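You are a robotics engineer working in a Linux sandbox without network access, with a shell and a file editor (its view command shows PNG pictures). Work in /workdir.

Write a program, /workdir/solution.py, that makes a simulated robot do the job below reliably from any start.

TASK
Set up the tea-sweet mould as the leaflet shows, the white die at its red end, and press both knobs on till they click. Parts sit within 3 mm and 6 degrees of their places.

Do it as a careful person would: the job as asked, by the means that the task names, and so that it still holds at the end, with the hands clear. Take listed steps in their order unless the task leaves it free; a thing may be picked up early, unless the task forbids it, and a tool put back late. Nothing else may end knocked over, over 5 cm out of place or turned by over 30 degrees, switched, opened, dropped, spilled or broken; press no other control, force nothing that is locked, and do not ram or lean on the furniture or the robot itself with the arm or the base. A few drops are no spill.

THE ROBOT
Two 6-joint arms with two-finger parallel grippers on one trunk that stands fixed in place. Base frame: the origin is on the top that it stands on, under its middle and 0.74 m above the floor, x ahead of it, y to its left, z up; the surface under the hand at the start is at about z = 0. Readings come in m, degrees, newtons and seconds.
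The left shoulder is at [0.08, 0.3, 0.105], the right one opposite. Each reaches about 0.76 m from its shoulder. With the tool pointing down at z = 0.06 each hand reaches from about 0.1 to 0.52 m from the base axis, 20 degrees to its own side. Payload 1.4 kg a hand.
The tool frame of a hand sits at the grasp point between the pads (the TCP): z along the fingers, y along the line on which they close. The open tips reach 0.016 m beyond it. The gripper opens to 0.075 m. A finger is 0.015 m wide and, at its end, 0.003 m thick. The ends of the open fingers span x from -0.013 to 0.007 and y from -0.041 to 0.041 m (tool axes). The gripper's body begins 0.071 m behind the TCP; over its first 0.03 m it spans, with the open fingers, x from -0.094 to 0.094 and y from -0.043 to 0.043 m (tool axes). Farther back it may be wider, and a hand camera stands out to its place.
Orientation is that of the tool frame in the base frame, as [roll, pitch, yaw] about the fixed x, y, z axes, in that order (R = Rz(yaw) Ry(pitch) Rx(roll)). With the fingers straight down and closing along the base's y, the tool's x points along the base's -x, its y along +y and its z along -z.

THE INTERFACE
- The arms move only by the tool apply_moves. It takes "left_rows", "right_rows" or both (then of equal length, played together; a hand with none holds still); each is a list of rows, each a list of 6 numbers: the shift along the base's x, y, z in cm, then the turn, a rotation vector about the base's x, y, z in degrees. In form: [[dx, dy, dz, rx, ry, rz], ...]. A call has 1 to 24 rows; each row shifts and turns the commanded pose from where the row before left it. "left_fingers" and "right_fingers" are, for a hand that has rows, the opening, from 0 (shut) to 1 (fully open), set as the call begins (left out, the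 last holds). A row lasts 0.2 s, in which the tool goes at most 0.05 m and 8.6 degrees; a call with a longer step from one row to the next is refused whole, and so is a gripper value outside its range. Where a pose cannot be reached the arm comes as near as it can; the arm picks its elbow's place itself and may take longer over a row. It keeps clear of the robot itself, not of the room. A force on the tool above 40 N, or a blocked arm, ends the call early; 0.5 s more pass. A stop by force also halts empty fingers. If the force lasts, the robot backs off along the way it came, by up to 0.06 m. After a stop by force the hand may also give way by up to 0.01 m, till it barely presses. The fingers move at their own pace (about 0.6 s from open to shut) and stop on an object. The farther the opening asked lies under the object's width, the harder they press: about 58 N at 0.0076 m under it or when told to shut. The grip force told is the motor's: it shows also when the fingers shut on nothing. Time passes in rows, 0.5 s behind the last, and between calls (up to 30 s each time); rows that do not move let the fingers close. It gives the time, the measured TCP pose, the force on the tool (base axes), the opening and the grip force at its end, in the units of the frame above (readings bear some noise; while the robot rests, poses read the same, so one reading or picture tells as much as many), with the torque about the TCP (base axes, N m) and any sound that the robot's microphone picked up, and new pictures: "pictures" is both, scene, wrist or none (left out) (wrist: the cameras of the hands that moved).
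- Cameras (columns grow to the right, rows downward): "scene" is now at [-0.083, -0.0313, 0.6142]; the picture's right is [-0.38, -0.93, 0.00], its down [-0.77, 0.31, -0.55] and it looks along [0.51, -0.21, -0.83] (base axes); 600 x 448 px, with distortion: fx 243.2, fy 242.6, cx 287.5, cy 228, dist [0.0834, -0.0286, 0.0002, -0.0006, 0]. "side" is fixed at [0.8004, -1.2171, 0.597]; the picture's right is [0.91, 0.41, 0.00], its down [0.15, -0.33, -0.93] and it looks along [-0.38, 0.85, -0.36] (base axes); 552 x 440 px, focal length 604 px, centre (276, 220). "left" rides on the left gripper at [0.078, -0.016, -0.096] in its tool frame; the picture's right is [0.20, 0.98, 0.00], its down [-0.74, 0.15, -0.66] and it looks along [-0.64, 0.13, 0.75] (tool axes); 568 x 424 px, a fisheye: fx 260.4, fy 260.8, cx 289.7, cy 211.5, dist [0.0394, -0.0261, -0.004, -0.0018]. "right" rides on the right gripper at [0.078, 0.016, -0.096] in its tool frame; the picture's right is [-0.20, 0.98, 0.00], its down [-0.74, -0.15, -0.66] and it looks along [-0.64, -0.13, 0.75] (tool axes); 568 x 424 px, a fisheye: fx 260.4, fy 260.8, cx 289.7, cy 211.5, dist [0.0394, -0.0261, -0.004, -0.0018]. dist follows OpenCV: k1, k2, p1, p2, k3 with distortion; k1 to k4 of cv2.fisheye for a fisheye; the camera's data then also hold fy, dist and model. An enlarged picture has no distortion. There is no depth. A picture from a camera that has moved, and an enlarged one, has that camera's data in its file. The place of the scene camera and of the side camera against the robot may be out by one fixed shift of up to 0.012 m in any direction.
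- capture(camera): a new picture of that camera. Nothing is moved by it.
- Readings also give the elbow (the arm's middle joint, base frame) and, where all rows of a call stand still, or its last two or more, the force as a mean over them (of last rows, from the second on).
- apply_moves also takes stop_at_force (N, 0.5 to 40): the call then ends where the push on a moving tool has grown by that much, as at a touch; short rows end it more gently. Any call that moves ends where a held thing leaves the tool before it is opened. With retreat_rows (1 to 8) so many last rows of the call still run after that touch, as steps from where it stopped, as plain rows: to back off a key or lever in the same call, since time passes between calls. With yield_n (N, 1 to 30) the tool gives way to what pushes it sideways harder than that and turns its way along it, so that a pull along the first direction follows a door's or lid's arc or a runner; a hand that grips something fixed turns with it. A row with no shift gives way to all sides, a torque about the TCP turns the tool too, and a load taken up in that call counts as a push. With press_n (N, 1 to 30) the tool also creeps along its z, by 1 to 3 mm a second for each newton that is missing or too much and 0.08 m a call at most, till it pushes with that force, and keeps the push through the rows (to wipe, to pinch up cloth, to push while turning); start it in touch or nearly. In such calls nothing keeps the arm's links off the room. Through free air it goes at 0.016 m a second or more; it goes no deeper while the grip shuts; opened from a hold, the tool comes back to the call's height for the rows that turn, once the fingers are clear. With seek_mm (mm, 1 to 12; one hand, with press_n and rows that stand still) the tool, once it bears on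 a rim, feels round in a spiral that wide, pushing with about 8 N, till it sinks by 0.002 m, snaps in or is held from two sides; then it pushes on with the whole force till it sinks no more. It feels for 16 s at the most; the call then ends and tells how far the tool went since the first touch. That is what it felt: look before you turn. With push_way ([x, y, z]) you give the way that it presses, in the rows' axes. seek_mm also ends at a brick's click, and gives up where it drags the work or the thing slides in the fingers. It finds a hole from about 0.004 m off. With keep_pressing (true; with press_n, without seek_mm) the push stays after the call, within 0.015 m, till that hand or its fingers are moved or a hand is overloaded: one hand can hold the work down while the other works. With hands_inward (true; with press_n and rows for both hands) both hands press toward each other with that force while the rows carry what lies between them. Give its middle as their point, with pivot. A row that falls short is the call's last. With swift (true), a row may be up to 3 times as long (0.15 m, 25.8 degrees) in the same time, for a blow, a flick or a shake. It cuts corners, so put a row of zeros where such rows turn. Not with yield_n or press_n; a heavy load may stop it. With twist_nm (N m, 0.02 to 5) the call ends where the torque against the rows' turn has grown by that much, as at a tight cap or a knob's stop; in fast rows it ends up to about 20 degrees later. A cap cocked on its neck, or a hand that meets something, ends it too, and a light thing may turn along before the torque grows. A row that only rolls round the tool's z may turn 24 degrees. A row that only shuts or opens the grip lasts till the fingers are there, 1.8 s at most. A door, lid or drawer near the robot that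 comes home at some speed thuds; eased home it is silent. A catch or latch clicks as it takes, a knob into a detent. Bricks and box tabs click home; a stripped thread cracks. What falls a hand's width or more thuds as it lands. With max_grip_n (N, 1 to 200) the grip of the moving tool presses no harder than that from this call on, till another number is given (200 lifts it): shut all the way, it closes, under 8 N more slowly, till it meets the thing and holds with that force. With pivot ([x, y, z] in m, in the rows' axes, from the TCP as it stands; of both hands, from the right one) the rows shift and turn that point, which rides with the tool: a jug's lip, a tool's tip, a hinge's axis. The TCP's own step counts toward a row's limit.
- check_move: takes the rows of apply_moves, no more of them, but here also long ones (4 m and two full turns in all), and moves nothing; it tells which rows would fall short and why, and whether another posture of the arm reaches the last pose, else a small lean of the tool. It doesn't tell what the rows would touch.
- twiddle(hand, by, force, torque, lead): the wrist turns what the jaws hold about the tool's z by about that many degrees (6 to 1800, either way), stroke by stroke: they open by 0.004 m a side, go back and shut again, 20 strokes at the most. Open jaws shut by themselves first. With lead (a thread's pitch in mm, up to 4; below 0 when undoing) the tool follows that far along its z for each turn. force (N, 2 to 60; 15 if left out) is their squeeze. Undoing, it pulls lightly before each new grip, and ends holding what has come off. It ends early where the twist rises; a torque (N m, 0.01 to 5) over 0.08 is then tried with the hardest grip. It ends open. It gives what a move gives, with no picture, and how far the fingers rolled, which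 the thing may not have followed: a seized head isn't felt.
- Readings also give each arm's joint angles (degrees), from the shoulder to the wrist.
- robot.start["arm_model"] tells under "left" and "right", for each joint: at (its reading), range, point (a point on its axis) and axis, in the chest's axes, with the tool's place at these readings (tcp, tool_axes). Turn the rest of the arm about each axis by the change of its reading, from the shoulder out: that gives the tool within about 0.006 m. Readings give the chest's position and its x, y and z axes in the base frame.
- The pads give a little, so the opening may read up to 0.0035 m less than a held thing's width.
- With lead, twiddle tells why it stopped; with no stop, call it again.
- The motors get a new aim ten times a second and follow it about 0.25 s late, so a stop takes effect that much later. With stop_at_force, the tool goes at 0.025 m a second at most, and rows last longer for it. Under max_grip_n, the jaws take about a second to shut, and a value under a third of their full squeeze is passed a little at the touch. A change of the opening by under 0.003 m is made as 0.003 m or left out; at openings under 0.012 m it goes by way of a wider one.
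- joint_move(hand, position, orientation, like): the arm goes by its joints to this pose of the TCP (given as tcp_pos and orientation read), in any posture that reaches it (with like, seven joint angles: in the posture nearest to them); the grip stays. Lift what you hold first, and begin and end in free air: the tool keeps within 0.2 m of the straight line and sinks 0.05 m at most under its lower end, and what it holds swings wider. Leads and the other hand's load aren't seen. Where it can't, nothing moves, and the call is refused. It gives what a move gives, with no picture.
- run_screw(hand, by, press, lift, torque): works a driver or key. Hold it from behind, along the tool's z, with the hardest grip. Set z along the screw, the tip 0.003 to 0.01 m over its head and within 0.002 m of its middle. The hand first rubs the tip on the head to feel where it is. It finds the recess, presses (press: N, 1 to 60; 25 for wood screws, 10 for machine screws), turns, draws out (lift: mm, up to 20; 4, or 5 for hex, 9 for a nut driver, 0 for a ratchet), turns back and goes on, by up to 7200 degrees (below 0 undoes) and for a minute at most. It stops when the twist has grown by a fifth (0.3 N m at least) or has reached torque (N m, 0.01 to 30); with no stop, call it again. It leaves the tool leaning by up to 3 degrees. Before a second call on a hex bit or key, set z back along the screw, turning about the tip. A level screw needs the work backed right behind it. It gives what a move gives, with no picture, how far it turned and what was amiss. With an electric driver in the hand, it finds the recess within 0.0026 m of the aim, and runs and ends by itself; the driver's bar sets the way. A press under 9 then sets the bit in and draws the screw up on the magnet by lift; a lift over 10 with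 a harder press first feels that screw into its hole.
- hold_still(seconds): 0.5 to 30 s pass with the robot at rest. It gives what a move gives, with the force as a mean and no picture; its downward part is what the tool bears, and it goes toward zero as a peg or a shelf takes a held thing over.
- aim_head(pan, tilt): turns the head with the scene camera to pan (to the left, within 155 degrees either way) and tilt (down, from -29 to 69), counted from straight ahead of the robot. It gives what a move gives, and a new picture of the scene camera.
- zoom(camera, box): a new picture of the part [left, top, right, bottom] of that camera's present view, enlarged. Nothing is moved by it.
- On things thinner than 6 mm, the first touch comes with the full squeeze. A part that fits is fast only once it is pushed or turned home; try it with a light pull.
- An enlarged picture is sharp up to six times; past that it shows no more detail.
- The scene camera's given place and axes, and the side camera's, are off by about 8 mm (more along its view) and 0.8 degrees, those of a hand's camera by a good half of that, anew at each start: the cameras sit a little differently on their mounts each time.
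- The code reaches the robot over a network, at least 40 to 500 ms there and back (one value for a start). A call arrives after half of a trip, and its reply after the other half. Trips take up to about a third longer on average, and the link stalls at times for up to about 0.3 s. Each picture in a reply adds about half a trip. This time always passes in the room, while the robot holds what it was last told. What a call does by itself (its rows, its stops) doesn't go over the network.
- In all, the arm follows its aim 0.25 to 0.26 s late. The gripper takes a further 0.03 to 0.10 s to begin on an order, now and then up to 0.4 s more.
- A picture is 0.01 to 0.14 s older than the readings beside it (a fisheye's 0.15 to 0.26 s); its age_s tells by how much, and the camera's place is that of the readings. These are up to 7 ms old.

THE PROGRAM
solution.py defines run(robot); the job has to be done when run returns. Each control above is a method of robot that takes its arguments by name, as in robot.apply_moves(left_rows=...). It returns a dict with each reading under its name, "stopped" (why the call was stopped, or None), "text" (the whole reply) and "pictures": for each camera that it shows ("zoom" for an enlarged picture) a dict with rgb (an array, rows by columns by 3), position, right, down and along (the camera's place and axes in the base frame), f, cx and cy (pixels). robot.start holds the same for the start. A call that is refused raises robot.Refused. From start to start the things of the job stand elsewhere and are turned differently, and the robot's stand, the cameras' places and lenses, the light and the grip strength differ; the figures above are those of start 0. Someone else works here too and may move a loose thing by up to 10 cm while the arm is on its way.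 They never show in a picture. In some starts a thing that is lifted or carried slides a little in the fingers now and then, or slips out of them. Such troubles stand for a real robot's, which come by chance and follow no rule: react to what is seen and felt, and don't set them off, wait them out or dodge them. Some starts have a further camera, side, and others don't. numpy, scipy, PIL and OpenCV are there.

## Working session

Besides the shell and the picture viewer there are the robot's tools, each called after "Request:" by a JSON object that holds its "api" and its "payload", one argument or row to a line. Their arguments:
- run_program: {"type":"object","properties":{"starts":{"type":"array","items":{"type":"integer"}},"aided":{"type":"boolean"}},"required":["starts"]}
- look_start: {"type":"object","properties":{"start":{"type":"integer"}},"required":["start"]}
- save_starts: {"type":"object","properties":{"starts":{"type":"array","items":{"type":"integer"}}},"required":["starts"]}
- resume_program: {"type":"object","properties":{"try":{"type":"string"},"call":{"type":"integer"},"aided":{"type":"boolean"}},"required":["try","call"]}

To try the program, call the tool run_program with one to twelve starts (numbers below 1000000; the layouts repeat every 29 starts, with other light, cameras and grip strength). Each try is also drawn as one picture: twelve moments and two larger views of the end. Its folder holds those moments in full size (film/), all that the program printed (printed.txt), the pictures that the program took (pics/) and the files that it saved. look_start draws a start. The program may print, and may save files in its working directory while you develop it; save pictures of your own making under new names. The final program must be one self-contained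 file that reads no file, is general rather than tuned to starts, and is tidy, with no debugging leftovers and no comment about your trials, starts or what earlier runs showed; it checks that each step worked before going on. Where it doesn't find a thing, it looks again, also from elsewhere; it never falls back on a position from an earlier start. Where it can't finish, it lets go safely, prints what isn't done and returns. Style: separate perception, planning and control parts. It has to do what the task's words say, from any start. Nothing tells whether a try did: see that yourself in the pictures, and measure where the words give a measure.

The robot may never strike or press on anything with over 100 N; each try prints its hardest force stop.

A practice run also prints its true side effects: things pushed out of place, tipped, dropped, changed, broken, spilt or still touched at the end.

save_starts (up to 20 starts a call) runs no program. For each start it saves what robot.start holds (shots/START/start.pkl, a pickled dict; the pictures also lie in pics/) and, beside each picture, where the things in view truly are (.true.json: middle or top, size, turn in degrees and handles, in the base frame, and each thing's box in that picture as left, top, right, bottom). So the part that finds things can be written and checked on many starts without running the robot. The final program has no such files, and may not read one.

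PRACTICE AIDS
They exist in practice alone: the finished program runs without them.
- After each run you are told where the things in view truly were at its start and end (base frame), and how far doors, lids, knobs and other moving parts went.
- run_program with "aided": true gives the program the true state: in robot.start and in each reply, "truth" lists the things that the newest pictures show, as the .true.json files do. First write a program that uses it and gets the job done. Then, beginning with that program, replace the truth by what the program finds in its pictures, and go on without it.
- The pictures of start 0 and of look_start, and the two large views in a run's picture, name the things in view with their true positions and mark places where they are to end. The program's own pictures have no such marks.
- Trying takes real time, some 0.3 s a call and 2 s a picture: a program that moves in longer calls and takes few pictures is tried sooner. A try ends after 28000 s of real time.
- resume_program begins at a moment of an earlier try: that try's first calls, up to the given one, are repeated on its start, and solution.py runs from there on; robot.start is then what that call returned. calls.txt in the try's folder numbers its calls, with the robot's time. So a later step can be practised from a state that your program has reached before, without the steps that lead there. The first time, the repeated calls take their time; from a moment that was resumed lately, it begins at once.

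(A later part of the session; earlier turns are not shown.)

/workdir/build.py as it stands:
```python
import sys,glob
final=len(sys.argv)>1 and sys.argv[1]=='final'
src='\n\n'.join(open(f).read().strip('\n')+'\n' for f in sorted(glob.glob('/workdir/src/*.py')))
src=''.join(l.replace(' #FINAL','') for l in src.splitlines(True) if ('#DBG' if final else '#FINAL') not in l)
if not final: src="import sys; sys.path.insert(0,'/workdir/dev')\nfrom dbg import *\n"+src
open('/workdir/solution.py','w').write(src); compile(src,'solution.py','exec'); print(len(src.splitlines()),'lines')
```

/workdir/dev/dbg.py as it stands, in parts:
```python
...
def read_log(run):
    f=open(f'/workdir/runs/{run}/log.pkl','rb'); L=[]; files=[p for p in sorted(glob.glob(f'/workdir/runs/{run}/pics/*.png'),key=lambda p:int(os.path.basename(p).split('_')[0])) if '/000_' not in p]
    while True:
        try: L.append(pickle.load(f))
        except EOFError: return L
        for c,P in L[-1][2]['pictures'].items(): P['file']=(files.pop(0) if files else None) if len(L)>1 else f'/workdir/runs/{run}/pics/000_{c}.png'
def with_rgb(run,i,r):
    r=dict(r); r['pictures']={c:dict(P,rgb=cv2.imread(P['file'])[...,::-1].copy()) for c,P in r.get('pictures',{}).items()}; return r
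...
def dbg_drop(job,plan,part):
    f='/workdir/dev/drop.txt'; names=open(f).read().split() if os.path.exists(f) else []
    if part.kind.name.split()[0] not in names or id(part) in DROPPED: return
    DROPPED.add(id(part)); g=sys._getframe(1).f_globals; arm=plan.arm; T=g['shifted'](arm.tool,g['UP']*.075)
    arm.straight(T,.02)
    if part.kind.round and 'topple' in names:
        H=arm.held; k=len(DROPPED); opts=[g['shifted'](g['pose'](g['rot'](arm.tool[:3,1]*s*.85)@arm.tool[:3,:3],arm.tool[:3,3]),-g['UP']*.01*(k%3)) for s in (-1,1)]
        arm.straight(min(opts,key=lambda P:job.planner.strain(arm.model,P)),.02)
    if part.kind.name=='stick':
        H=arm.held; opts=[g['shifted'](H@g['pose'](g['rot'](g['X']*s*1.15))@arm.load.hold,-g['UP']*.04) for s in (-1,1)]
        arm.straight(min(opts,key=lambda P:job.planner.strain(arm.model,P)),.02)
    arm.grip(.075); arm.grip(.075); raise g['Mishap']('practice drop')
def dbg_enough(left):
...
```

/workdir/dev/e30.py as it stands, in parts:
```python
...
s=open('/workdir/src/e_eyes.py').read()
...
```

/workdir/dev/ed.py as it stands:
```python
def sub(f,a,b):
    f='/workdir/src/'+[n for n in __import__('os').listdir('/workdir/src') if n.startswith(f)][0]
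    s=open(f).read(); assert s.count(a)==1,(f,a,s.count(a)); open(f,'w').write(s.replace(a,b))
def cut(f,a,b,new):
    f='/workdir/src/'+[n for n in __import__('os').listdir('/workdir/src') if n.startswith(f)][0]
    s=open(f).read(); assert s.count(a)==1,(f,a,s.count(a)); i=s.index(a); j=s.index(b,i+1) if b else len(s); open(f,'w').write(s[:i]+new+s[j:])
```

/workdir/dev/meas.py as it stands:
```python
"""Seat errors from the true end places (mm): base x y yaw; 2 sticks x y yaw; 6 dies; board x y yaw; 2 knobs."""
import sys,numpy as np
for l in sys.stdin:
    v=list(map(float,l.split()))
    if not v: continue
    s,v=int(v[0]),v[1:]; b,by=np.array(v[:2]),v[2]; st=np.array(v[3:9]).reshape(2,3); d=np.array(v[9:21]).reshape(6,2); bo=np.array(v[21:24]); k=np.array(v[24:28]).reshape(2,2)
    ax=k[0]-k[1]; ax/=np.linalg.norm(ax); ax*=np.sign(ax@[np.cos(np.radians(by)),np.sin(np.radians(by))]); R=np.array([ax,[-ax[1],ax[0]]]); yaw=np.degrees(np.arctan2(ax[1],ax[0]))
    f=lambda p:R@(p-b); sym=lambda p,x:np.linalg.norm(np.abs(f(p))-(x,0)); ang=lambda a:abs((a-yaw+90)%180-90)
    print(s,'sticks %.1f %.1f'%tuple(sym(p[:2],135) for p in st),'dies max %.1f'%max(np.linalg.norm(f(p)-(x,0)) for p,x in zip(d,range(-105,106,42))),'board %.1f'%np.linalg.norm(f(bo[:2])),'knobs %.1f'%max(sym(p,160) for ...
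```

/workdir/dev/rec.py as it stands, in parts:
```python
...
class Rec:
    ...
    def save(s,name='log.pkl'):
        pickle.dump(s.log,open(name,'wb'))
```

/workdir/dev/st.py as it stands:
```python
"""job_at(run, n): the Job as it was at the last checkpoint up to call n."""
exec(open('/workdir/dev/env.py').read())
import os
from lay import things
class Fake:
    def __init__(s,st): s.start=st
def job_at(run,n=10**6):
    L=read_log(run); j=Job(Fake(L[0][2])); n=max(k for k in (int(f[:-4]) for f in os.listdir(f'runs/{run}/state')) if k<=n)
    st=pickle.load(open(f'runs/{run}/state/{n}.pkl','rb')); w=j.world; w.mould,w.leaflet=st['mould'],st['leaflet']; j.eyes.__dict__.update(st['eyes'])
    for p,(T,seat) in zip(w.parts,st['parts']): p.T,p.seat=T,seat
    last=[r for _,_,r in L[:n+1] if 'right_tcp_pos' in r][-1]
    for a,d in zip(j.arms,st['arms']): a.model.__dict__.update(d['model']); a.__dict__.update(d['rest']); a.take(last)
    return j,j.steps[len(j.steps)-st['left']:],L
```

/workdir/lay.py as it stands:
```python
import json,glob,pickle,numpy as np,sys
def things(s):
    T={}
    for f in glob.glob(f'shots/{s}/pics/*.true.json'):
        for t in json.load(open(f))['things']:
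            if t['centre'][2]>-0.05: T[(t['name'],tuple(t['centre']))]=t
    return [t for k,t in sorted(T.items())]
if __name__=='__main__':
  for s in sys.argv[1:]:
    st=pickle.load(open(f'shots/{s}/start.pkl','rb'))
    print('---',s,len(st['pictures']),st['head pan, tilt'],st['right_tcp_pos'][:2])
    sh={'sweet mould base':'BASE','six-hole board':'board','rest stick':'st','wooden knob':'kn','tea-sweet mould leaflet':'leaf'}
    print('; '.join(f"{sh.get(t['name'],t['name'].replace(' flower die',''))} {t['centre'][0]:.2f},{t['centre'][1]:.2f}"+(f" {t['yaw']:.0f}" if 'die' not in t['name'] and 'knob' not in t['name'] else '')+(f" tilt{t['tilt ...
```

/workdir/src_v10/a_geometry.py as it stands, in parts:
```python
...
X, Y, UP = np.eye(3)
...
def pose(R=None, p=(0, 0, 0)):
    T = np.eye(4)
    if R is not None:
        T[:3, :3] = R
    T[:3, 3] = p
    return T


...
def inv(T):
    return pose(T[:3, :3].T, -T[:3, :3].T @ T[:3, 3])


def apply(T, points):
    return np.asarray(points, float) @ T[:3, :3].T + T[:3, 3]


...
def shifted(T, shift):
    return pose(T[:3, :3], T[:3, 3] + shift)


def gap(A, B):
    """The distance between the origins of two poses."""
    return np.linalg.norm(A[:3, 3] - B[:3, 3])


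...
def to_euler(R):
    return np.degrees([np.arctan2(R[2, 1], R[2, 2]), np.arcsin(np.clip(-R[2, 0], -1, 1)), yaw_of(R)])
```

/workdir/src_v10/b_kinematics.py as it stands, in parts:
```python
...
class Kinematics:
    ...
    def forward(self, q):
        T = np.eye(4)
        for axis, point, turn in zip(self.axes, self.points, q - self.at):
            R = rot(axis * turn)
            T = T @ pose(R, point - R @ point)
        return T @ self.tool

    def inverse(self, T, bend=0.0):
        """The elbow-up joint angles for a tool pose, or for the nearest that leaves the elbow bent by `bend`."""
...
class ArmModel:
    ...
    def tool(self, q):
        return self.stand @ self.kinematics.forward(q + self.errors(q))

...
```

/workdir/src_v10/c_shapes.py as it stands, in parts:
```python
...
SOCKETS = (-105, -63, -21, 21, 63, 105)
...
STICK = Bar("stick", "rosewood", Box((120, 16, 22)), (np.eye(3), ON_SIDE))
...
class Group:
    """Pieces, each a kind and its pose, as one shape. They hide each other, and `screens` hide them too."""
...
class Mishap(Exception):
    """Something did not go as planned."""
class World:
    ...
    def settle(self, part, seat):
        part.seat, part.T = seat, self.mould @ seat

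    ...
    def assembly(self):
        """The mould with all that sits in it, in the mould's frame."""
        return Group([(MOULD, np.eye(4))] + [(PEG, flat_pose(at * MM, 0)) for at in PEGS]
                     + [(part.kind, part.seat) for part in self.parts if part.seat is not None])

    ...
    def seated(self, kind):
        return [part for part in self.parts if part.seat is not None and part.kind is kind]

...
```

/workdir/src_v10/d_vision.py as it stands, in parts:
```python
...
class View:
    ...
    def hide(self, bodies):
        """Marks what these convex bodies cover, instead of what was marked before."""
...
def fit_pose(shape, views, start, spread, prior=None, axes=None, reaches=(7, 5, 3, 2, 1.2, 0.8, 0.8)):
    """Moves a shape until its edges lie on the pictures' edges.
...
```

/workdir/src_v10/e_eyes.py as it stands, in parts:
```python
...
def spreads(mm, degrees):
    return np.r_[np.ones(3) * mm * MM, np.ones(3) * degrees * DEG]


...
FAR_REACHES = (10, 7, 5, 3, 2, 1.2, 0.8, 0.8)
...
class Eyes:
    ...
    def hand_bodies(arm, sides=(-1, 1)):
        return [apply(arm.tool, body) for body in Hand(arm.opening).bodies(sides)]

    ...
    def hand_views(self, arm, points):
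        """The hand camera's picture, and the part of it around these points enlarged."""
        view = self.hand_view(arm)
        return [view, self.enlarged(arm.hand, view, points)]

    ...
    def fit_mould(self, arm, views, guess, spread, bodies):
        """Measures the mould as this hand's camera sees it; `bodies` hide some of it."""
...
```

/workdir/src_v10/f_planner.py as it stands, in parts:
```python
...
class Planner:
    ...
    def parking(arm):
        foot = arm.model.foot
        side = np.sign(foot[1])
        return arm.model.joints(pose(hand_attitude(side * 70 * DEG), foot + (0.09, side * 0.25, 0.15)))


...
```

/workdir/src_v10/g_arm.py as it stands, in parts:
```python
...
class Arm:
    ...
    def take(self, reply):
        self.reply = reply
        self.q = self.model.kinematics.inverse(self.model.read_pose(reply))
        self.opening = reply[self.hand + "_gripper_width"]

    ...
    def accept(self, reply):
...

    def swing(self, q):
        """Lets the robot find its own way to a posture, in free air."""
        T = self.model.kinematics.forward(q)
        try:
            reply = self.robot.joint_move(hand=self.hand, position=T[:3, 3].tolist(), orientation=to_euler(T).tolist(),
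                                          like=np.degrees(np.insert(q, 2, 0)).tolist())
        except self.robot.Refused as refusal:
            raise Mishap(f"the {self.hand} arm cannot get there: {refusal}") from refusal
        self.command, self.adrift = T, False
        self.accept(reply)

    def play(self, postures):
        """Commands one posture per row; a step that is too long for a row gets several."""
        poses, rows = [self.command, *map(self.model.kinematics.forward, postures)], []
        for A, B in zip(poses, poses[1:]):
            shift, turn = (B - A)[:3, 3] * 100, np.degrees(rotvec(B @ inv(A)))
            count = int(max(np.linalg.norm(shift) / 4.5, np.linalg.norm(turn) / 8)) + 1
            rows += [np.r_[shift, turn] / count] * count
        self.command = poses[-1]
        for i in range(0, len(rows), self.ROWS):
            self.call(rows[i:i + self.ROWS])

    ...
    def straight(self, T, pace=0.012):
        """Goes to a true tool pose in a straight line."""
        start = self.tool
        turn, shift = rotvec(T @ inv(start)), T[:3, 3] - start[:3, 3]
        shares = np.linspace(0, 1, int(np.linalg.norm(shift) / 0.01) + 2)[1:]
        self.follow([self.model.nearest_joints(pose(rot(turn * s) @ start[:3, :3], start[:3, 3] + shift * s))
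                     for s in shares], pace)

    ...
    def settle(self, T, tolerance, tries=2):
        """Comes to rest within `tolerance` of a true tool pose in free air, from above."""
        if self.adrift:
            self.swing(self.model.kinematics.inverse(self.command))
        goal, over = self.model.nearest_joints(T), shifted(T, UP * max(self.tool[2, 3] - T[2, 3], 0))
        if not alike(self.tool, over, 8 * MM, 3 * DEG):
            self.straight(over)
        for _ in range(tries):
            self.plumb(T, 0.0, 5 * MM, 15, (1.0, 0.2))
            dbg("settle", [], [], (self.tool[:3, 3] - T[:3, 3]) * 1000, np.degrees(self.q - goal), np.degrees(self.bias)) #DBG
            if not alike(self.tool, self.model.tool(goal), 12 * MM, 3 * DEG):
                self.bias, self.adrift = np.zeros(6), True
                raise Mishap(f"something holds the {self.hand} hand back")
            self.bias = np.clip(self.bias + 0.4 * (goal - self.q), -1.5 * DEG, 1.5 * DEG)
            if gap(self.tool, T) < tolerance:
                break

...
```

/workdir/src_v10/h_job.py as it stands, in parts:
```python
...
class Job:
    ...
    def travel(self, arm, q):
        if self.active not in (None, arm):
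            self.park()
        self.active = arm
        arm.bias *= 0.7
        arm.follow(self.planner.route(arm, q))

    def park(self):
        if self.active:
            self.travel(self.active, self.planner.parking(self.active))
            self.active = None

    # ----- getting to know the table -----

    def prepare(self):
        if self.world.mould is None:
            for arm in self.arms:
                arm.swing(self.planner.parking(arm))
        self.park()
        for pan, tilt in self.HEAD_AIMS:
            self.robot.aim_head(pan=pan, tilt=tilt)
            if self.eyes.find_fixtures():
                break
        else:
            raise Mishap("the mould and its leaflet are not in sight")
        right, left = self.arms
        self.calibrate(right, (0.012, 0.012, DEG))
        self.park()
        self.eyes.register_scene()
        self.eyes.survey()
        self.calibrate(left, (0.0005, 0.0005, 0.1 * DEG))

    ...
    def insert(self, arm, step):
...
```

View /workdir/runs/038_start337/film.png

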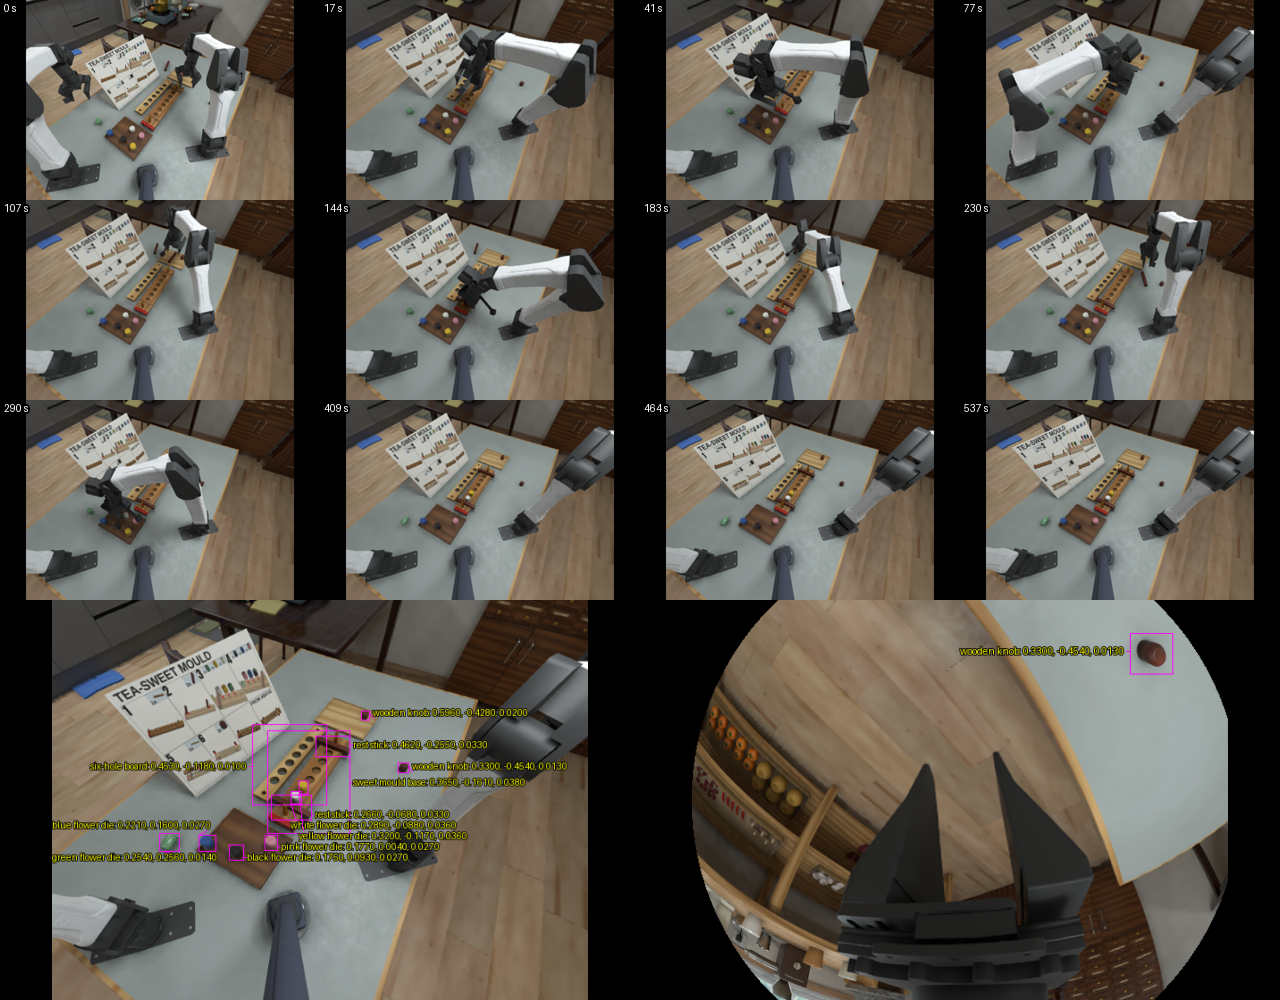

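```bash
cd /workdir; cat > /tmp/e.py <<'E'
from ed import *
cut('g_','    def swing(self, q):','    def play(self','''    def swing(self, q):
        """Lets the robot find its own way to a posture, in free air. Tells whether it found one."""
        T = self.model.kinematics.forward(q)
        try:
            reply = self.robot.joint_move(hand=self.hand, position=T[:3, 3].tolist(), orientation=to_euler(T).tolist(),
                                          like=np.degrees(np.insert(q, 2, 0)).tolist())
        except self.robot.Refused:
            return False
        self.command, self.adrift = T, False
        self.accept(reply)
        return True

    def realign(self):
        """Makes the robot's aim agree with `command` again. Where the robot refuses that, it is left for later."""
        if self.adrift:
            self.swing(self.model.kinematics.inverse(self.command))

''')
sub('g_','''        if self.adrift:
            self.swing(self.model.kinematics.inverse(self.command))
        goal, over''','''        self.realign()
        goal, over''')
sub('h_','''            self.travel(self.active, self.planner.parking(self.active))
            self.active = None
''','''            self.travel(self.active, self.planner.parking(self.active))
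            self.active.realign()
            self.active = None
''')
sub('h_','''                arm.swing(self.planner.parking(arm))
''','''                if not arm.swing(self.planner.parking(arm)):
                    arm.straight(shifted(arm.tool, UP * 0.03))
                    raise Mishap(f"the {arm.hand} arm finds no way aside")
''')
E
cd dev; PYTHONPATH=. python /tmp/e.py; cd ..; sed -i "s/arm.grip(.075); arm.grip(.075); raise/arm.grip(.075); arm.grip(.075); arm.adrift=True; raise/" dev/dbg.py; python build.py; cat dev/stop.txt dev/drop.txt; ls dev/resume.txt dev/peek.txt 2>&1
```

```text
2436 lines
ls: cannot access 'dev/resume.txt': No such file or directory
ls: cannot access 'dev/peek.txt': No such file or directory
```

Request:
{"api": "run_program", "payload": {
  "starts": [337,342],
  "aided": true
}}

```text
start 337: the program ran to its end; ended at 921 s after 419 calls; force stops 0; side effects: none; picture: runs/039_start337/film.png
truly, at the start (base frame, m): sweet mould base middle [0.365, -0.161, 0.038], turned -44.0 degrees; rest stick middle [0.761, -0.271, 0.011], turned 63.0 degrees; rest stick middle [0.62, -0.36, 0.018], turned 45.0 degrees; white flower die middle [0.221, 0.048, 0.027], turned -45.0 degrees; yellow flower die middle [0.132, 0.049, 0.027], turned -45.0 degrees; green flower die middle [0.304, 0.228, 0.02], turned -143.0 degrees; pink flower die middle [0.177, 0.004, 0.027], turned -45.0 degrees; blue flower die middle [0.221, 0.16, 0.027], turned 94.0 degrees; black flower die middle [0.175, 0.093, 0.027], turned -45.0 degrees; six-hole board middle [0.453, -0.118, 0.01], turned -46.0 degrees; wooden knob middle [0.33, -0.454, 0.013], turned -49.0 degrees; wooden knob middle [0.596, -0.428, 0.02], turned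 -45.0 degrees; fittings tray middle [0.613, -0.367, 0.006], turned -45.0 degrees; die tray middle [0.198, 0.071, 0.006], turned -45.0 degrees; tea-sweet mould leaflet middle [0.586, 0.034, 0.133], turned -47.0 degrees
truly, at the end (base frame, m): sweet mould base middle [0.365, -0.161, 0.038], turned -44.0 degrees; rest stick middle [0.462, -0.255, 0.033], turned 136.0 degrees; rest stick middle [0.266, -0.069, 0.033], turned 136.0 degrees; white flower die middle [0.29, -0.088, 0.036], turned -119.0 degrees; yellow flower die middle [0.32, -0.117, 0.036], turned -119.0 degrees; green flower die middle [0.349, -0.147, 0.036], turned 174.0 degrees; pink flower die middle [0.38, -0.176, 0.036], turned -120.0 degrees; blue flower die middle [0.41, -0.205, 0.036], turned 5.0 degrees; black flower die middle [0.441, -0.234, 0.036], turned -149.0 degrees; six-hole board middle [0.365, -0.162, 0.054], turned -44.0 degrees; wooden knob middle [0.25, -0.05, 0.078], turned 28.0 degrees; wooden knob middle [0.479, -0.273, 0.078], turned -29.0 degrees
TRUTH stick 0.2, stick 2.6, six-hole 1.0, knob 0.5, knob 1.5, white 0.5, yellow 0.4, green 1.1, pink 0.4, blue 0.4, black 0.5
The mould is set up.

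start 342: the program ran to its end; ended at 885 s after 379 calls; force stops 0; side effects: none; picture: runs/039_start342/film.png
truly, at the start (base frame, m): sweet mould base middle [0.284, -0.191, 0.038], turned -91.0 degrees; rest stick middle [0.395, -0.498, 0.018], turned -2.0 degrees; rest stick middle [0.34, -0.496, 0.018], turned -2.0 degrees; white flower die middle [0.312, 0.073, 0.027], turned -93.0 degrees; yellow flower die middle [0.253, 0.14, 0.027], turned -93.0 degrees; green flower die middle [0.456, -0.056, 0.02], turned -93.0 degrees; pink flower die middle [0.25, 0.076, 0.027], turned -93.0 degrees; blue flower die middle [0.536, 0.104, 0.02], turned -167.0 degrees; black flower die middle [0.315, 0.137, 0.027], turned -93.0 degrees; six-hole board middle [0.389, -0.216, 0.01], turned -90.0 degrees; wooden knob middle [0.276, -0.462, 0.02], turned -92.0 degrees; wooden knob middle [0.574, -0.484, 0.013], turned 57.0 degrees; fittings tray middle [0.33, -0.496, 0.006], turned -92.0 degrees; die tray middle [0.314, 0.105, 0.006], turned -93.0 degrees; slim dish tray middle [0.32, -0.41, -0.184], turned -90.0 degrees; wide dish tray middle [0.32, 0.01, -0.184], turned -90.0 degrees
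truly, at the end (base frame, m): sweet mould base middle [0.284, -0.191, 0.038], turned -91.0 degrees; rest stick middle [0.281, -0.326, 0.033], turned 89.0 degrees; rest stick middle [0.285, -0.055, 0.033], turned 89.0 degrees; white flower die middle [0.287, -0.086, 0.036], turned -96.0 degrees; yellow flower die middle [0.286, -0.128, 0.036], turned -94.0 degrees; green flower die middle [0.284, -0.17, 0.036], turned -50.0 degrees; pink flower die middle [0.284, -0.212, 0.036], turned -79.0 degrees; blue flower die middle [0.282, -0.254, 0.036], turned 161.0 degrees; black flower die middle [0.282, -0.297, 0.036], turned -79.0 degrees; six-hole board middle [0.284, -0.191, 0.054], turned -91.0 degrees; wooden knob middle [0.287, -0.031, 0.078], turned -3.0 degrees; wooden knob middle [0.28, -0.351, 0.078], turned 41.0 degrees; fittings tray middle [0.33, -0.496, 0.006], turned -92.0 degrees; slim dish tray middle [0.32, -0.41, -0.184], turned -90.0 degrees
truly, parts that move: brown mailer front wall turns from 90 (shut) to 0 (open) degrees: 0 at the start, 0 to 0 on the way, 0 at the end; brown mailer right front ear turns from 90 (shut) to 0 (open) degrees: -0 at the start, -0 to -0 on the way, -0 at the end
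TRUTH stick 0.6, stick 1.7, six-hole 0.0, knob 0.5, knob 1.3, white 1.2, yellow 0.9, green 0.4, pink 0.4, blue 0.9, black 1.0
The mould is set up.
```

```bash
cd /workdir; python dev/meas.py <<'E'
321 271 -150 -94 261 -285 -94 281 -15 85 279 -46 276 -87 272 -129 269 -171 266 -213 263 -255 271 -150 -94 283 9 258 -310
322 358 -185 -44 261 -91 -44 456 -279 136 282 -112 313 -141 343 -170 374 -199 403 -229 435 -258 358 -185 -44 243 -74 474 -296
323 369 -166 -45 464 -262 -45 274 -69 135 296 -91 326 -121 355 -151 385 -180 414 -211 443 -240 370 -166 -45 257 -52 482 -279
324 277 -92 -90 277 -228 90 275 43 90 277 13 277 -30 277 -72 277 -114 277 -155 278 -198 276 -93 -90 276 68 277 -252
325 279 -143 -90 280 -278 90 280 -7 90 279 -37 279 -79 280 -122 280 -164 279 -206 280 -248 279 -143 -90 279 17 279 -303
326 278 -127 -83 295 -262 -83 262 7 96 265 -23 270 -64 276 -106 281 -148 287 -189 292 -232 279 -127 -83 259 32 298 -286
328 381 -180 -49 469 -283 131 292 -79 131 313 -100 341 -132 368 -164 395 -196 423 -227 450 -260 382 -180 -49 277 -59 486 -301
340 387 -165 -45 483 -261 135 289 -72 135 312 -91 342 -121 372 -151 402 -180 433 -210 462 -239 387 -165 -45 274 -53 501 -278
341 298 -122 -89 300 -258 91 295 13 90 297 -17 297 -60 297 -102 299 -143 299 -185 300 -227 298 -122 -89 295 38 301 -282
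342 281 -191 -92 276 -326 88 287 -56 87 285 -86 284 -128 282 -170 280 -211 278 -253 277 -295 281 -191 -93 287 -31 274 -351
345 371 -171 -49 281 -70 -48 461 -272 131 303 -91 330 -124 358 -155 385 -187 413 -218 441 -249 371 -171 -49 266 -50 477 -291
E
cat > dev/q19.py <<'E'
"""True stick offsets along the groove (frame fitted to base, knobs, dies) against the last measured slides."""
exec(open('/workdir/dev/st.py').read())
import glob,re
def true_offsets(T):
    T=list({(t['name'],*t['centre']):t for t in T}.values()); b=[t for t in T if 'mould base' in t['name']][0]; a=np.radians(b['yaw']); ax=np.array([np.cos(a),np.sin(a)]); c=np.array(b['centre'][:2])*1e3
    P=[(0,c,1)]
    for t in T:
        p=np.array(t['centre'][:2])*1e3; u=(p-c)@ax
        if 'wooden knob' in t['name'] and t['centre'][2]>.07: P.append((160*np.sign(u),p,1))
        if 'flower die' in t['name'] and abs(t['centre'][2]-.036)<.002: P.append((min(SOCKETS,key=lambda s:abs(s-u)),p,.7))
    n=np.array([-ax[1],ax[0]]); u=np.array([p[0] for p in P]); k=np.polyfit(u,[(p[1]-c)@n for p in P],1,w=[p[2] for p in P])
    return {int(np.sign((p-c)@ax)):(p-c)@n-np.polyval(k,(p-c)@ax) for p in [np.array(t['centre'][:2])*1e3 for t in T if 'rest stick' in t['name']]}
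if __name__=='__main__':
  rows=[]
  for d in sorted(sum((glob.glob(f'runs/{r}_*') for r in sys.argv[1:]),[])):
    run=d[5:]
    try: L=read_log(run); job,left,_=job_at(run); tr=true_offsets(L[-1][2]['truth'])
    except Exception as e: continue
    if left: continue
    txt=open(d+'/dbg.txt').read(); o=[]
    for p in sorted(job.world.seated(STICK),key=lambda p:p.seat[0,3]):
        e=int(np.sign(p.seat[0,3])); o.append((round(tr.get(e,np.nan),1),round(p.seat[1,3]*1e3,1))); rows.append(o[-1])
    print(run,'L%d'%(int(run.split('start')[1])%29),'(true,mine)',o,'slides',re.findall(r'slide: (\S+)',txt))
  r=np.array(rows); r=r[~np.isnan(r[:,0])]; print(len(r),'mean',r.mean(0),'sd',r.std(0),'err',np.mean(r[:,0]-r[:,1]),np.std(r[:,0]-r[:,1]))
E
python dev/q19.py 021 024 025 035 039
```

```text
321 sticks 0.7 0.7 dies max 0.7 board 0.0 knobs 0.7 turn max 0.5 axis vs base 0.5
322 sticks 0.6 0.8 dies max 1.3 board 0.0 knobs 0.7 turn max 0.1 axis vs base 0.1
323 sticks 0.1 1.1 dies max 1.5 board 1.0 knobs 0.7 turn max 0.3 axis vs base 0.3
324 sticks 1.1 1.6 dies max 1.2 board 1.4 knobs 0.5 turn max 0.2 axis vs base 0.2
325 sticks 1.0 1.4 dies max 1.0 board 0.0 knobs 0.0 turn max 0.0 axis vs base 0.0
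326 sticks 1.2 0.4 dies max 1.4 board 1.0 knobs 0.6 turn max 1.0 axis vs base 0.0
328 sticks 0.9 1.4 dies max 1.2 board 1.0 knobs 0.6 turn max 0.2 axis vs base 0.2
340 sticks 1.0 2.9 dies max 1.4 board 0.0 knobs 0.9 turn max 0.3 axis vs base 0.3
341 sticks 1.2 0.5 dies max 1.2 board 0.0 knobs 0.0 turn max 1.1 axis vs base 0.1
342 sticks 0.5 0.5 dies max 1.0 board 0.0 knobs 0.5 turn max 0.7 axis vs base 0.3
345 sticks 1.2 1.2 dies max 1.5 board 0.0 knobs 0.7 turn max 0.8 axis vs base 0.2
021_start233 L1 (true,mine) [(0.3, 1.0), (-0.0, 1.2)] slides ['1.04', '1.19']
021_start234 L2 (true,mine) [(-0.1, 1.3), (-0.2, 0.3)] slides ['0.31', '1.31']
021_start235 L3 (true,mine) [(0.3, 0.7), (-1.7, -0.6)] slides ['0.74', '-0.62']
021_start242 L10 (true,mine) [(0.5, 0.8), (0.2, 1.1)] slides ['1.05', '2.02', '0.82']
021_start250 L18 (true,mine) [(-3.4, -1.8), (0.6, 0.6)] slides ['-1.85', '0.56']
021_start252 L20 (true,mine) [(-1.2, -0.3), (0.6, 1.1)] slides ['1.11', '-0.34']
021_start254 L22 (true,mine) [(1.4, 1.2), (0.4, 1.4)] slides ['1.37', '1.2']
021_start257 L25 (true,mine) [(0.2, 1.8), (-0.0, 1.0)] slides ['0.98', '1.81']
021_start260 L28 (true,mine) [(0.1, 1.0), (0.2, 0.9)] slides ['0.86', '1.02']
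035_start1018 L3 (true,mine) [(0.9, 0.6), (-0.1, -0.5)] slides ['0.63', '-0.5']
035_start1019 L4 (true,mine) [(-1.2, -1.4), (-2.1, -1.5)] slides ['-1.48', '-1.37']
035_start1020 L5 (true,mine) [(-0.3, 0.4), (0.9, 0.7)] slides ['0.38', '0.69']
035_start1022 L7 (true,mine) [(1.1, 1.7), (0.1, -0.4)] slides ['-0.35', '1.74']
035_start1023 L8 (true,mine) [(-0.1, 0.3), (-1.3, -0.7)] slides ['-0.72', '0.28']
035_start1024 L9 (true,mine) [(-1.6, -1.4), (-0.3, -0.3)] slides ['-0.34', '-2.08', '-1.39']
035_start1027 L12 (true,mine) [(0.9, 0.9), (0.1, 0.6)] slides ['0.57', '0.95']
035_start1033 L18 (true,mine) [(-2.1, -1.4), (-0.2, -0.3)] slides ['-1.4', '-0.26']
035_start1034 L19 (true,mine) [(1.1, 0.7), (0.8, 0.5)] slides ['0.47', '0.71']
035_start1036 L21 (true,mine) [(-1.0, -0.9), (-0.9, -0.4)] slides ['-2.44', '-0.44', '-2.03', '-0.88']
035_start1037 L22 (true,mine) [(0.2, -0.4), (0.3, 0.4)] slides ['-0.42', '0.42']
035_start1041 L26 (true,mine) [(-0.2, -0.2), (-1.3, -0.6)] slides ['-0.22', '-0.55']
039_start337 L18 (true,mine) [(-2.8, -1.8), (0.5, 0.1)] slides ['-1.78', '0.11']
039_start342 L23 (true,mine) [(-2.0, -1.3), (0.1, 0.3)] slides ['0.28', '-1.32']
46 mean [-0.27  0.14] sd [1.06 0.96] err -0.40652173913043477 0.561210715256502
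 ** On entry to DLASCL parameter number  4 had an illegal value
 ** On entry to DLASCL parameter number  4 had an illegal value
 ** On entry to DLASCL parameter number  4 had an illegal value
 ** On entry to DLASCL parameter number  4 had an illegal value
 ** On entry to DLASCL parameter number  4 had an illegal value
 ** On entry to DLASCL parameter number  4 had an illegal value
numpy/lib/_polynomial_impl.py:674: RuntimeWarning: invalid value encountered in divide
  lhs /= scale
```

```bash
cd /workdir
cat > dev/q20.py <<'E'
"""Variants of the slide measurement on recorded pictures."""
__name__='x'; exec(open('/workdir/dev/q19.py').read())
STATE['out']='v/q20'; STATE['save']=False
import io,contextlib
class Still:
    def __init__(s,run,L,i): s.run,s.L,s.i=run,L,i
    def capture(s,camera): return with_rgb(s.run,s.i-1,s.L[s.i-1][2])
    def zoom(s,**k): return with_rgb(s.run,s.i,s.L[s.i][2])
V={'old':spreads(1.5,1),'x4':spreads((4,1.5,1.5),1),'tight':spreads((4,.6,.3),(.3,.2,.5)),'tight2':spreads((4,.6,.05),(.05,.05,.5)),'mid':spreads((4,1,.7),(.5,.3,.7))}
rows=[]
for d in sorted(sum((glob.glob(f'runs/{r}_*') for r in sys.argv[1:]),[])):
    run=d[5:]; txt=open(d+'/dbg.txt').read(); ns=[int(n) for n in re.findall(r'\[(\d+) \d+s\] slide:',txt)]
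    try:
        ck=min(k for k in (int(f[:-4]) for f in os.listdir(d+'/state')) if k>=ns[-1]); j,left,L=job_at(run,ck)
        with contextlib.redirect_stderr(io.StringIO()): tr=true_offsets(L[-1][2]['truth'])
    except Exception: continue
    done=set(); M=j.world.mould
    for n in ns[::-1]:
        hand=L[n-1][1]['camera']; arm=[a for a in j.arms if a.hand==hand][0]; arm.take([r for _,_,r in L[:n+1] if 'right_tcp_pos' in r][-1]); j.eyes.robot=Still(run,L,n)
        p=min(j.world.seated(STICK),key=lambda p:gap(p.T,arm.tool)); e=int(np.sign(p.seat[0,3]))
        if e in done or e not in tr: continue
        done.add(e); seat=pose(p.seat[:3,:3],p.seat[:3,3]*(1,0,1)); j.world.settle(p,seat); E=j.eyes
        with contextlib.redirect_stdout(io.StringIO()):
            views=E.hand_views(arm,apply(M@seat,STICK.solid.vertices*1.6)); base=E.fit_mould(arm,views,M,spreads(3,1),[apply(M@seat,STICK.solid.vertices)])
        for v in views: v.hide(E.hand_bodies(arm))
        shape=Group([(STICK,np.eye(4))],[(o,inv(seat)@T) for o,T in j.world.assembly().pieces if T is not seat]); T=base.T@seat
        near=np.sign(apply(inv(T),arm.tool[:3,3])[0]); sg=seat[1,0]*near; o=[]
        for k,sp in V.items():
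            f=fit_pose(shape,views,T,sp,axes=T,reaches=FAR_REACHES[2:]); o.append((inv(T)@f.T)[0,3]*near*1e3)
        eye=apply(inv(T),views[0].eye)*1e3*(near,1,1)
        rows.append([tr[e]*sg,*o,*eye]); print(run,e,np.round(rows[-1],1),flush=True)
r=np.array(rows); np.save('v/q20.npy',r)
for i,k in enumerate(V): e=r[:,i+1]-r[:,0]; print(k,'bias %.2f sd %.2f max %.2f slope %.2f'%(e.mean(),e.std(),abs(e-e.mean()).max(),np.polyfit(r[:,0],r[:,i+1],1)[0]))
E
python dev/q20.py 021 035 039 2>&1 | grep -v DLASCL | tail -60; grep -n "check stick\|centre:\|aim:" runs/039_start337/dbg.txt | head -14 | cut -c1-150
```

```text
021_start233 1 [ -0.    1.1   1.7   1.1   1.1   1.4 -46.8  16.4 126.2]
021_start233 -1 [  0.3   1.    1.4   1.2   1.1   1.3 -43.7 -15.  128.8]
021_start234 -1 [ -0.1   1.    1.7   1.3   1.3   1.5 -44.6   7.6 139.8]
021_start234 1 [ -0.2   0.5   0.8   0.3   0.3   0.5 -47.2  11.6 135.8]
021_start235 1 [ -1.7  -0.6  -0.8  -1.1  -1.1  -1.  -54.6  17.8 122.1]
021_start235 -1 [  0.3   0.7   0.9   0.5   0.5   0.6 -41.1  14.3 137.5]
021_start242 -1 [  0.5   0.8   1.3   1.5   1.5   1.5 -44.2 -12.6 129.5]
021_start242 1 [  0.2   1.    1.4   1.1   1.    1.2 -44.   16.4 128.7]
021_start250 1 [  0.6   0.8   1.4   1.    0.9   1.1 -61.6  19.1 116.2]
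021_start250 -1 [ -3.4  -1.2  -1.7  -2.1  -2.2  -2.  -49.1  16.7 134.3]
021_start252 -1 [ -1.2  -0.2  -0.2  -0.5  -0.5  -0.4 -41.5  10.3 136.5]
021_start252 1 [  0.6   1.    1.4   1.    1.    1.2 -42.5  15.  132.1]
021_start254 -1 [  1.4   0.9   1.2   0.9   0.9   1.  -41.4  12.6 133.4]
021_start254 1 [  0.4   1.2   1.7   1.4   1.4   1.6 -45.9  19.7 132.7]
021_start255 -1 [ -1.2   0.9   1.3   0.9   0.9   1.1 -40.6  16.  127.4]
021_start255 1 [ -8.1   0.8   1.1   0.9   0.8   1.  -44.1  17.3 124.1]
021_start257 -1 [  0.2   1.6   2.2   2.    1.9   2.1 -47.6  13.9 134.9]
021_start257 1 [ -0.    1.    1.4   1.    1.    1.2 -50.3  16.2 131.8]
021_start260 -1 [  0.1   0.9   1.3   1.2   1.1   1.2 -44.5  13.5 130.3]
021_start260 1 [  0.2   0.8   1.1   0.8   0.7   0.9 -43.3  18.5 128. ]
035_start1018 1 [ -0.1  -0.   -0.1  -0.4  -0.4  -0.2 -60.4  17.9 116.5]
035_start1018 -1 [  0.9   1.    1.4   1.1   1.1   1.3 -47.7  16.  135.9]
035_start1019 -1 [ -1.2  -0.8  -1.1  -1.9  -2.   -1.6 -37.   13.7 120. ]
035_start1019 1 [ -2.1  -0.5  -0.8  -1.5  -1.5  -1.2 -54.2  13.3 110.6]
035_start1020 1 [  0.9   1.3   1.8   1.4   1.3   1.5 -43.   14.4 127.4]
035_start1020 -1 [ -0.3   0.8   1.1   1.2   1.2   1.2 -46.1  -8.8 133.4]
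035_start1022 -1 [  1.1   1.9   2.7   2.4   2.4   2.6 -46.7   8.2 128.4]
035_start1022 1 [  0.1   0.4   0.6   0.1   0.1   0.3 -48.9  15.3 130.3]
035_start1023 -1 [ -0.1   0.8   1.    0.6   0.6   0.8 -39.6  15.7 136.5]
035_start1023 1 [ -1.3  -0.2  -0.3  -0.5  -0.6  -0.5 -43.3  18.9 132.8]
035_start1024 -1 [ -1.6  -0.8  -1.1  -1.3  -1.4  -1.2 -38.   16.6 121.6]
035_start1024 1 [ -0.3   0.2   0.3  -0.4  -0.5  -0.2 -51.   14.9 109.5]
035_start1027 -1 [  0.9   0.8   1.2   1.    1.    1.1 -44.   10.3 139.2]
035_start1027 1 [  0.1   1.1   1.5   1.    1.    1.3 -49.2  16.9 134.1]
035_start1033 1 [ -0.2   0.4   0.6  -0.   -0.1   0.3 -60.6  12.5 115. ]
035_start1033 -1 [ -2.1  -0.7  -1.   -1.2  -1.3  -1.2 -49.5   8.3 133.1]
035_start1034 -1 [  1.1   1.    1.4   1.3   1.2   1.3 -49.9  12.8 137.3]
035_start1034 1 [  0.8   1.    1.4   1.2   1.2   1.3 -52.4  18.4 134.2]
035_start1036 -1 [ -1.   -0.3  -0.4  -0.7  -0.7  -0.6 -41.   14.4 122.6]
035_start1036 1 [ -0.9   0.2   0.3  -0.4  -0.4  -0.  -55.2  15.2 107.4]
035_start1037 1 [  0.3   0.9   1.4   1.    0.9   1.1 -46.8  17.  130.7]
035_start1037 -1 [  0.2   0.3   0.4   0.2   0.1   0.3 -46.9  15.9 132.5]
035_start1041 1 [ -1.3  -0.2  -0.3  -1.3  -1.3  -1.  -59.   20.9 112.3]
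035_start1041 -1 [ -0.2   0.5   0.7   0.3   0.3   0.5 -43.3  17.1 130.7]
039_start337 1 [  0.5   0.6   1.    0.4   0.3   0.6 -51.3  17.3 113.8]
039_start337 -1 [ -2.8  -1.   -1.3  -1.9  -2.   -1.7 -39.7  13.9 131.9]
039_start342 -1 [ -2.   -0.8  -1.1  -1.4  -1.5  -1.3 -39.2  16.1 137.7]
039_start342 1 [  0.1   0.8   1.1   1.    0.9   1.1 -43.8  18.3 133.2]
old bias 0.92 sd 1.28 max 7.95 slope 0.26
x4 bias 1.14 sd 1.29 max 8.08 slope 0.37
tight bias 0.78 sd 1.31 max 8.15 slope 0.39
tight2 bias 0.74 sd 1.32 max 8.16 slope 0.39
mid bias 0.92 sd 1.30 max 8.14 slope 0.39
49:[78 164s] aim: 1.52 [-0.65  1.   10.2  -0.21 -0.27  0.39]
52:[80 171s] centre: 2.77
53:[81 174s] centre: -0.13
54:[86 180s] check stick: (130, 147) (722, 767) [-0.85  0.45 -0.62  0.14  0.35 -0.13] [0.76]
75:[127 278s] aim: 2.04 [-0.51  1.61  9.18  0.26  0.09  0.29]
78:[129 285s] centre: -0.07
79:[134 291s] check stick: (123, 150) (442, 465) [ 0.25 -0.23 -0.    0.06 -0.19 -0.01] [0.92]
92:[150 329s] aim: 1.69 [ 1.35 -1.02 14.44 -0.03  0.05 -0.02]
109:[175 383s] aim: 2.94 [-0.37 -2.82 12.96 -0.09  0.25 -0.23]
112:[178 388s] aim: 1.0 [-0.42 -0.85 14.7  -0.08  0.09 -0.06]
130:[206 449s] aim: 3.04 [-0.97 -2.69 12.06  0.11  0.83 -0.48]
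134:[210 458s] aim: 2.03 [-1.81  0.5  11.22  0.03  0.38  0.14]
151:[238 522s] aim: 2.18 [-0.24 -2.13 14.07  0.08  0.3   0.2 ]
155:[242 531s] aim: 2.11 [ 1.61 -1.23 13.04 -0.13  0.14 -0.41]
```

```bash
cd /workdir; ls; wc -l src/*.py; cat dev/stop.txt dev/drop.txt; grep -n "slide_of\|recentre" src/*.py
```

```text
build.py
dev
lay.py
mont.py
pics
runs
shots
solution.py
solution_final_037.py
src
src_v1
src_v10
src_v2
src_v3
src_v4
src_v5
src_v6
src_v7
src_v8
src_v9
start0
v
   119 src/a_geometry.py
   105 src/b_kinematics.py
   400 src/c_shapes.py
   276 src/d_vision.py
   465 src/e_eyes.py
   449 src/f_planner.py
   153 src/g_arm.py
   457 src/h_job.py
  2424 total
src/e_eyes.py:456:    def slide_of(self, arm, stick, middle):
src/h_job.py:357:    def recentre(self, part):
src/h_job.py:368:            slid = self.eyes.slide_of(arm, part, middle)
src/h_job.py:445:                        self.persist(lambda: self.recentre(stick), 3)
```

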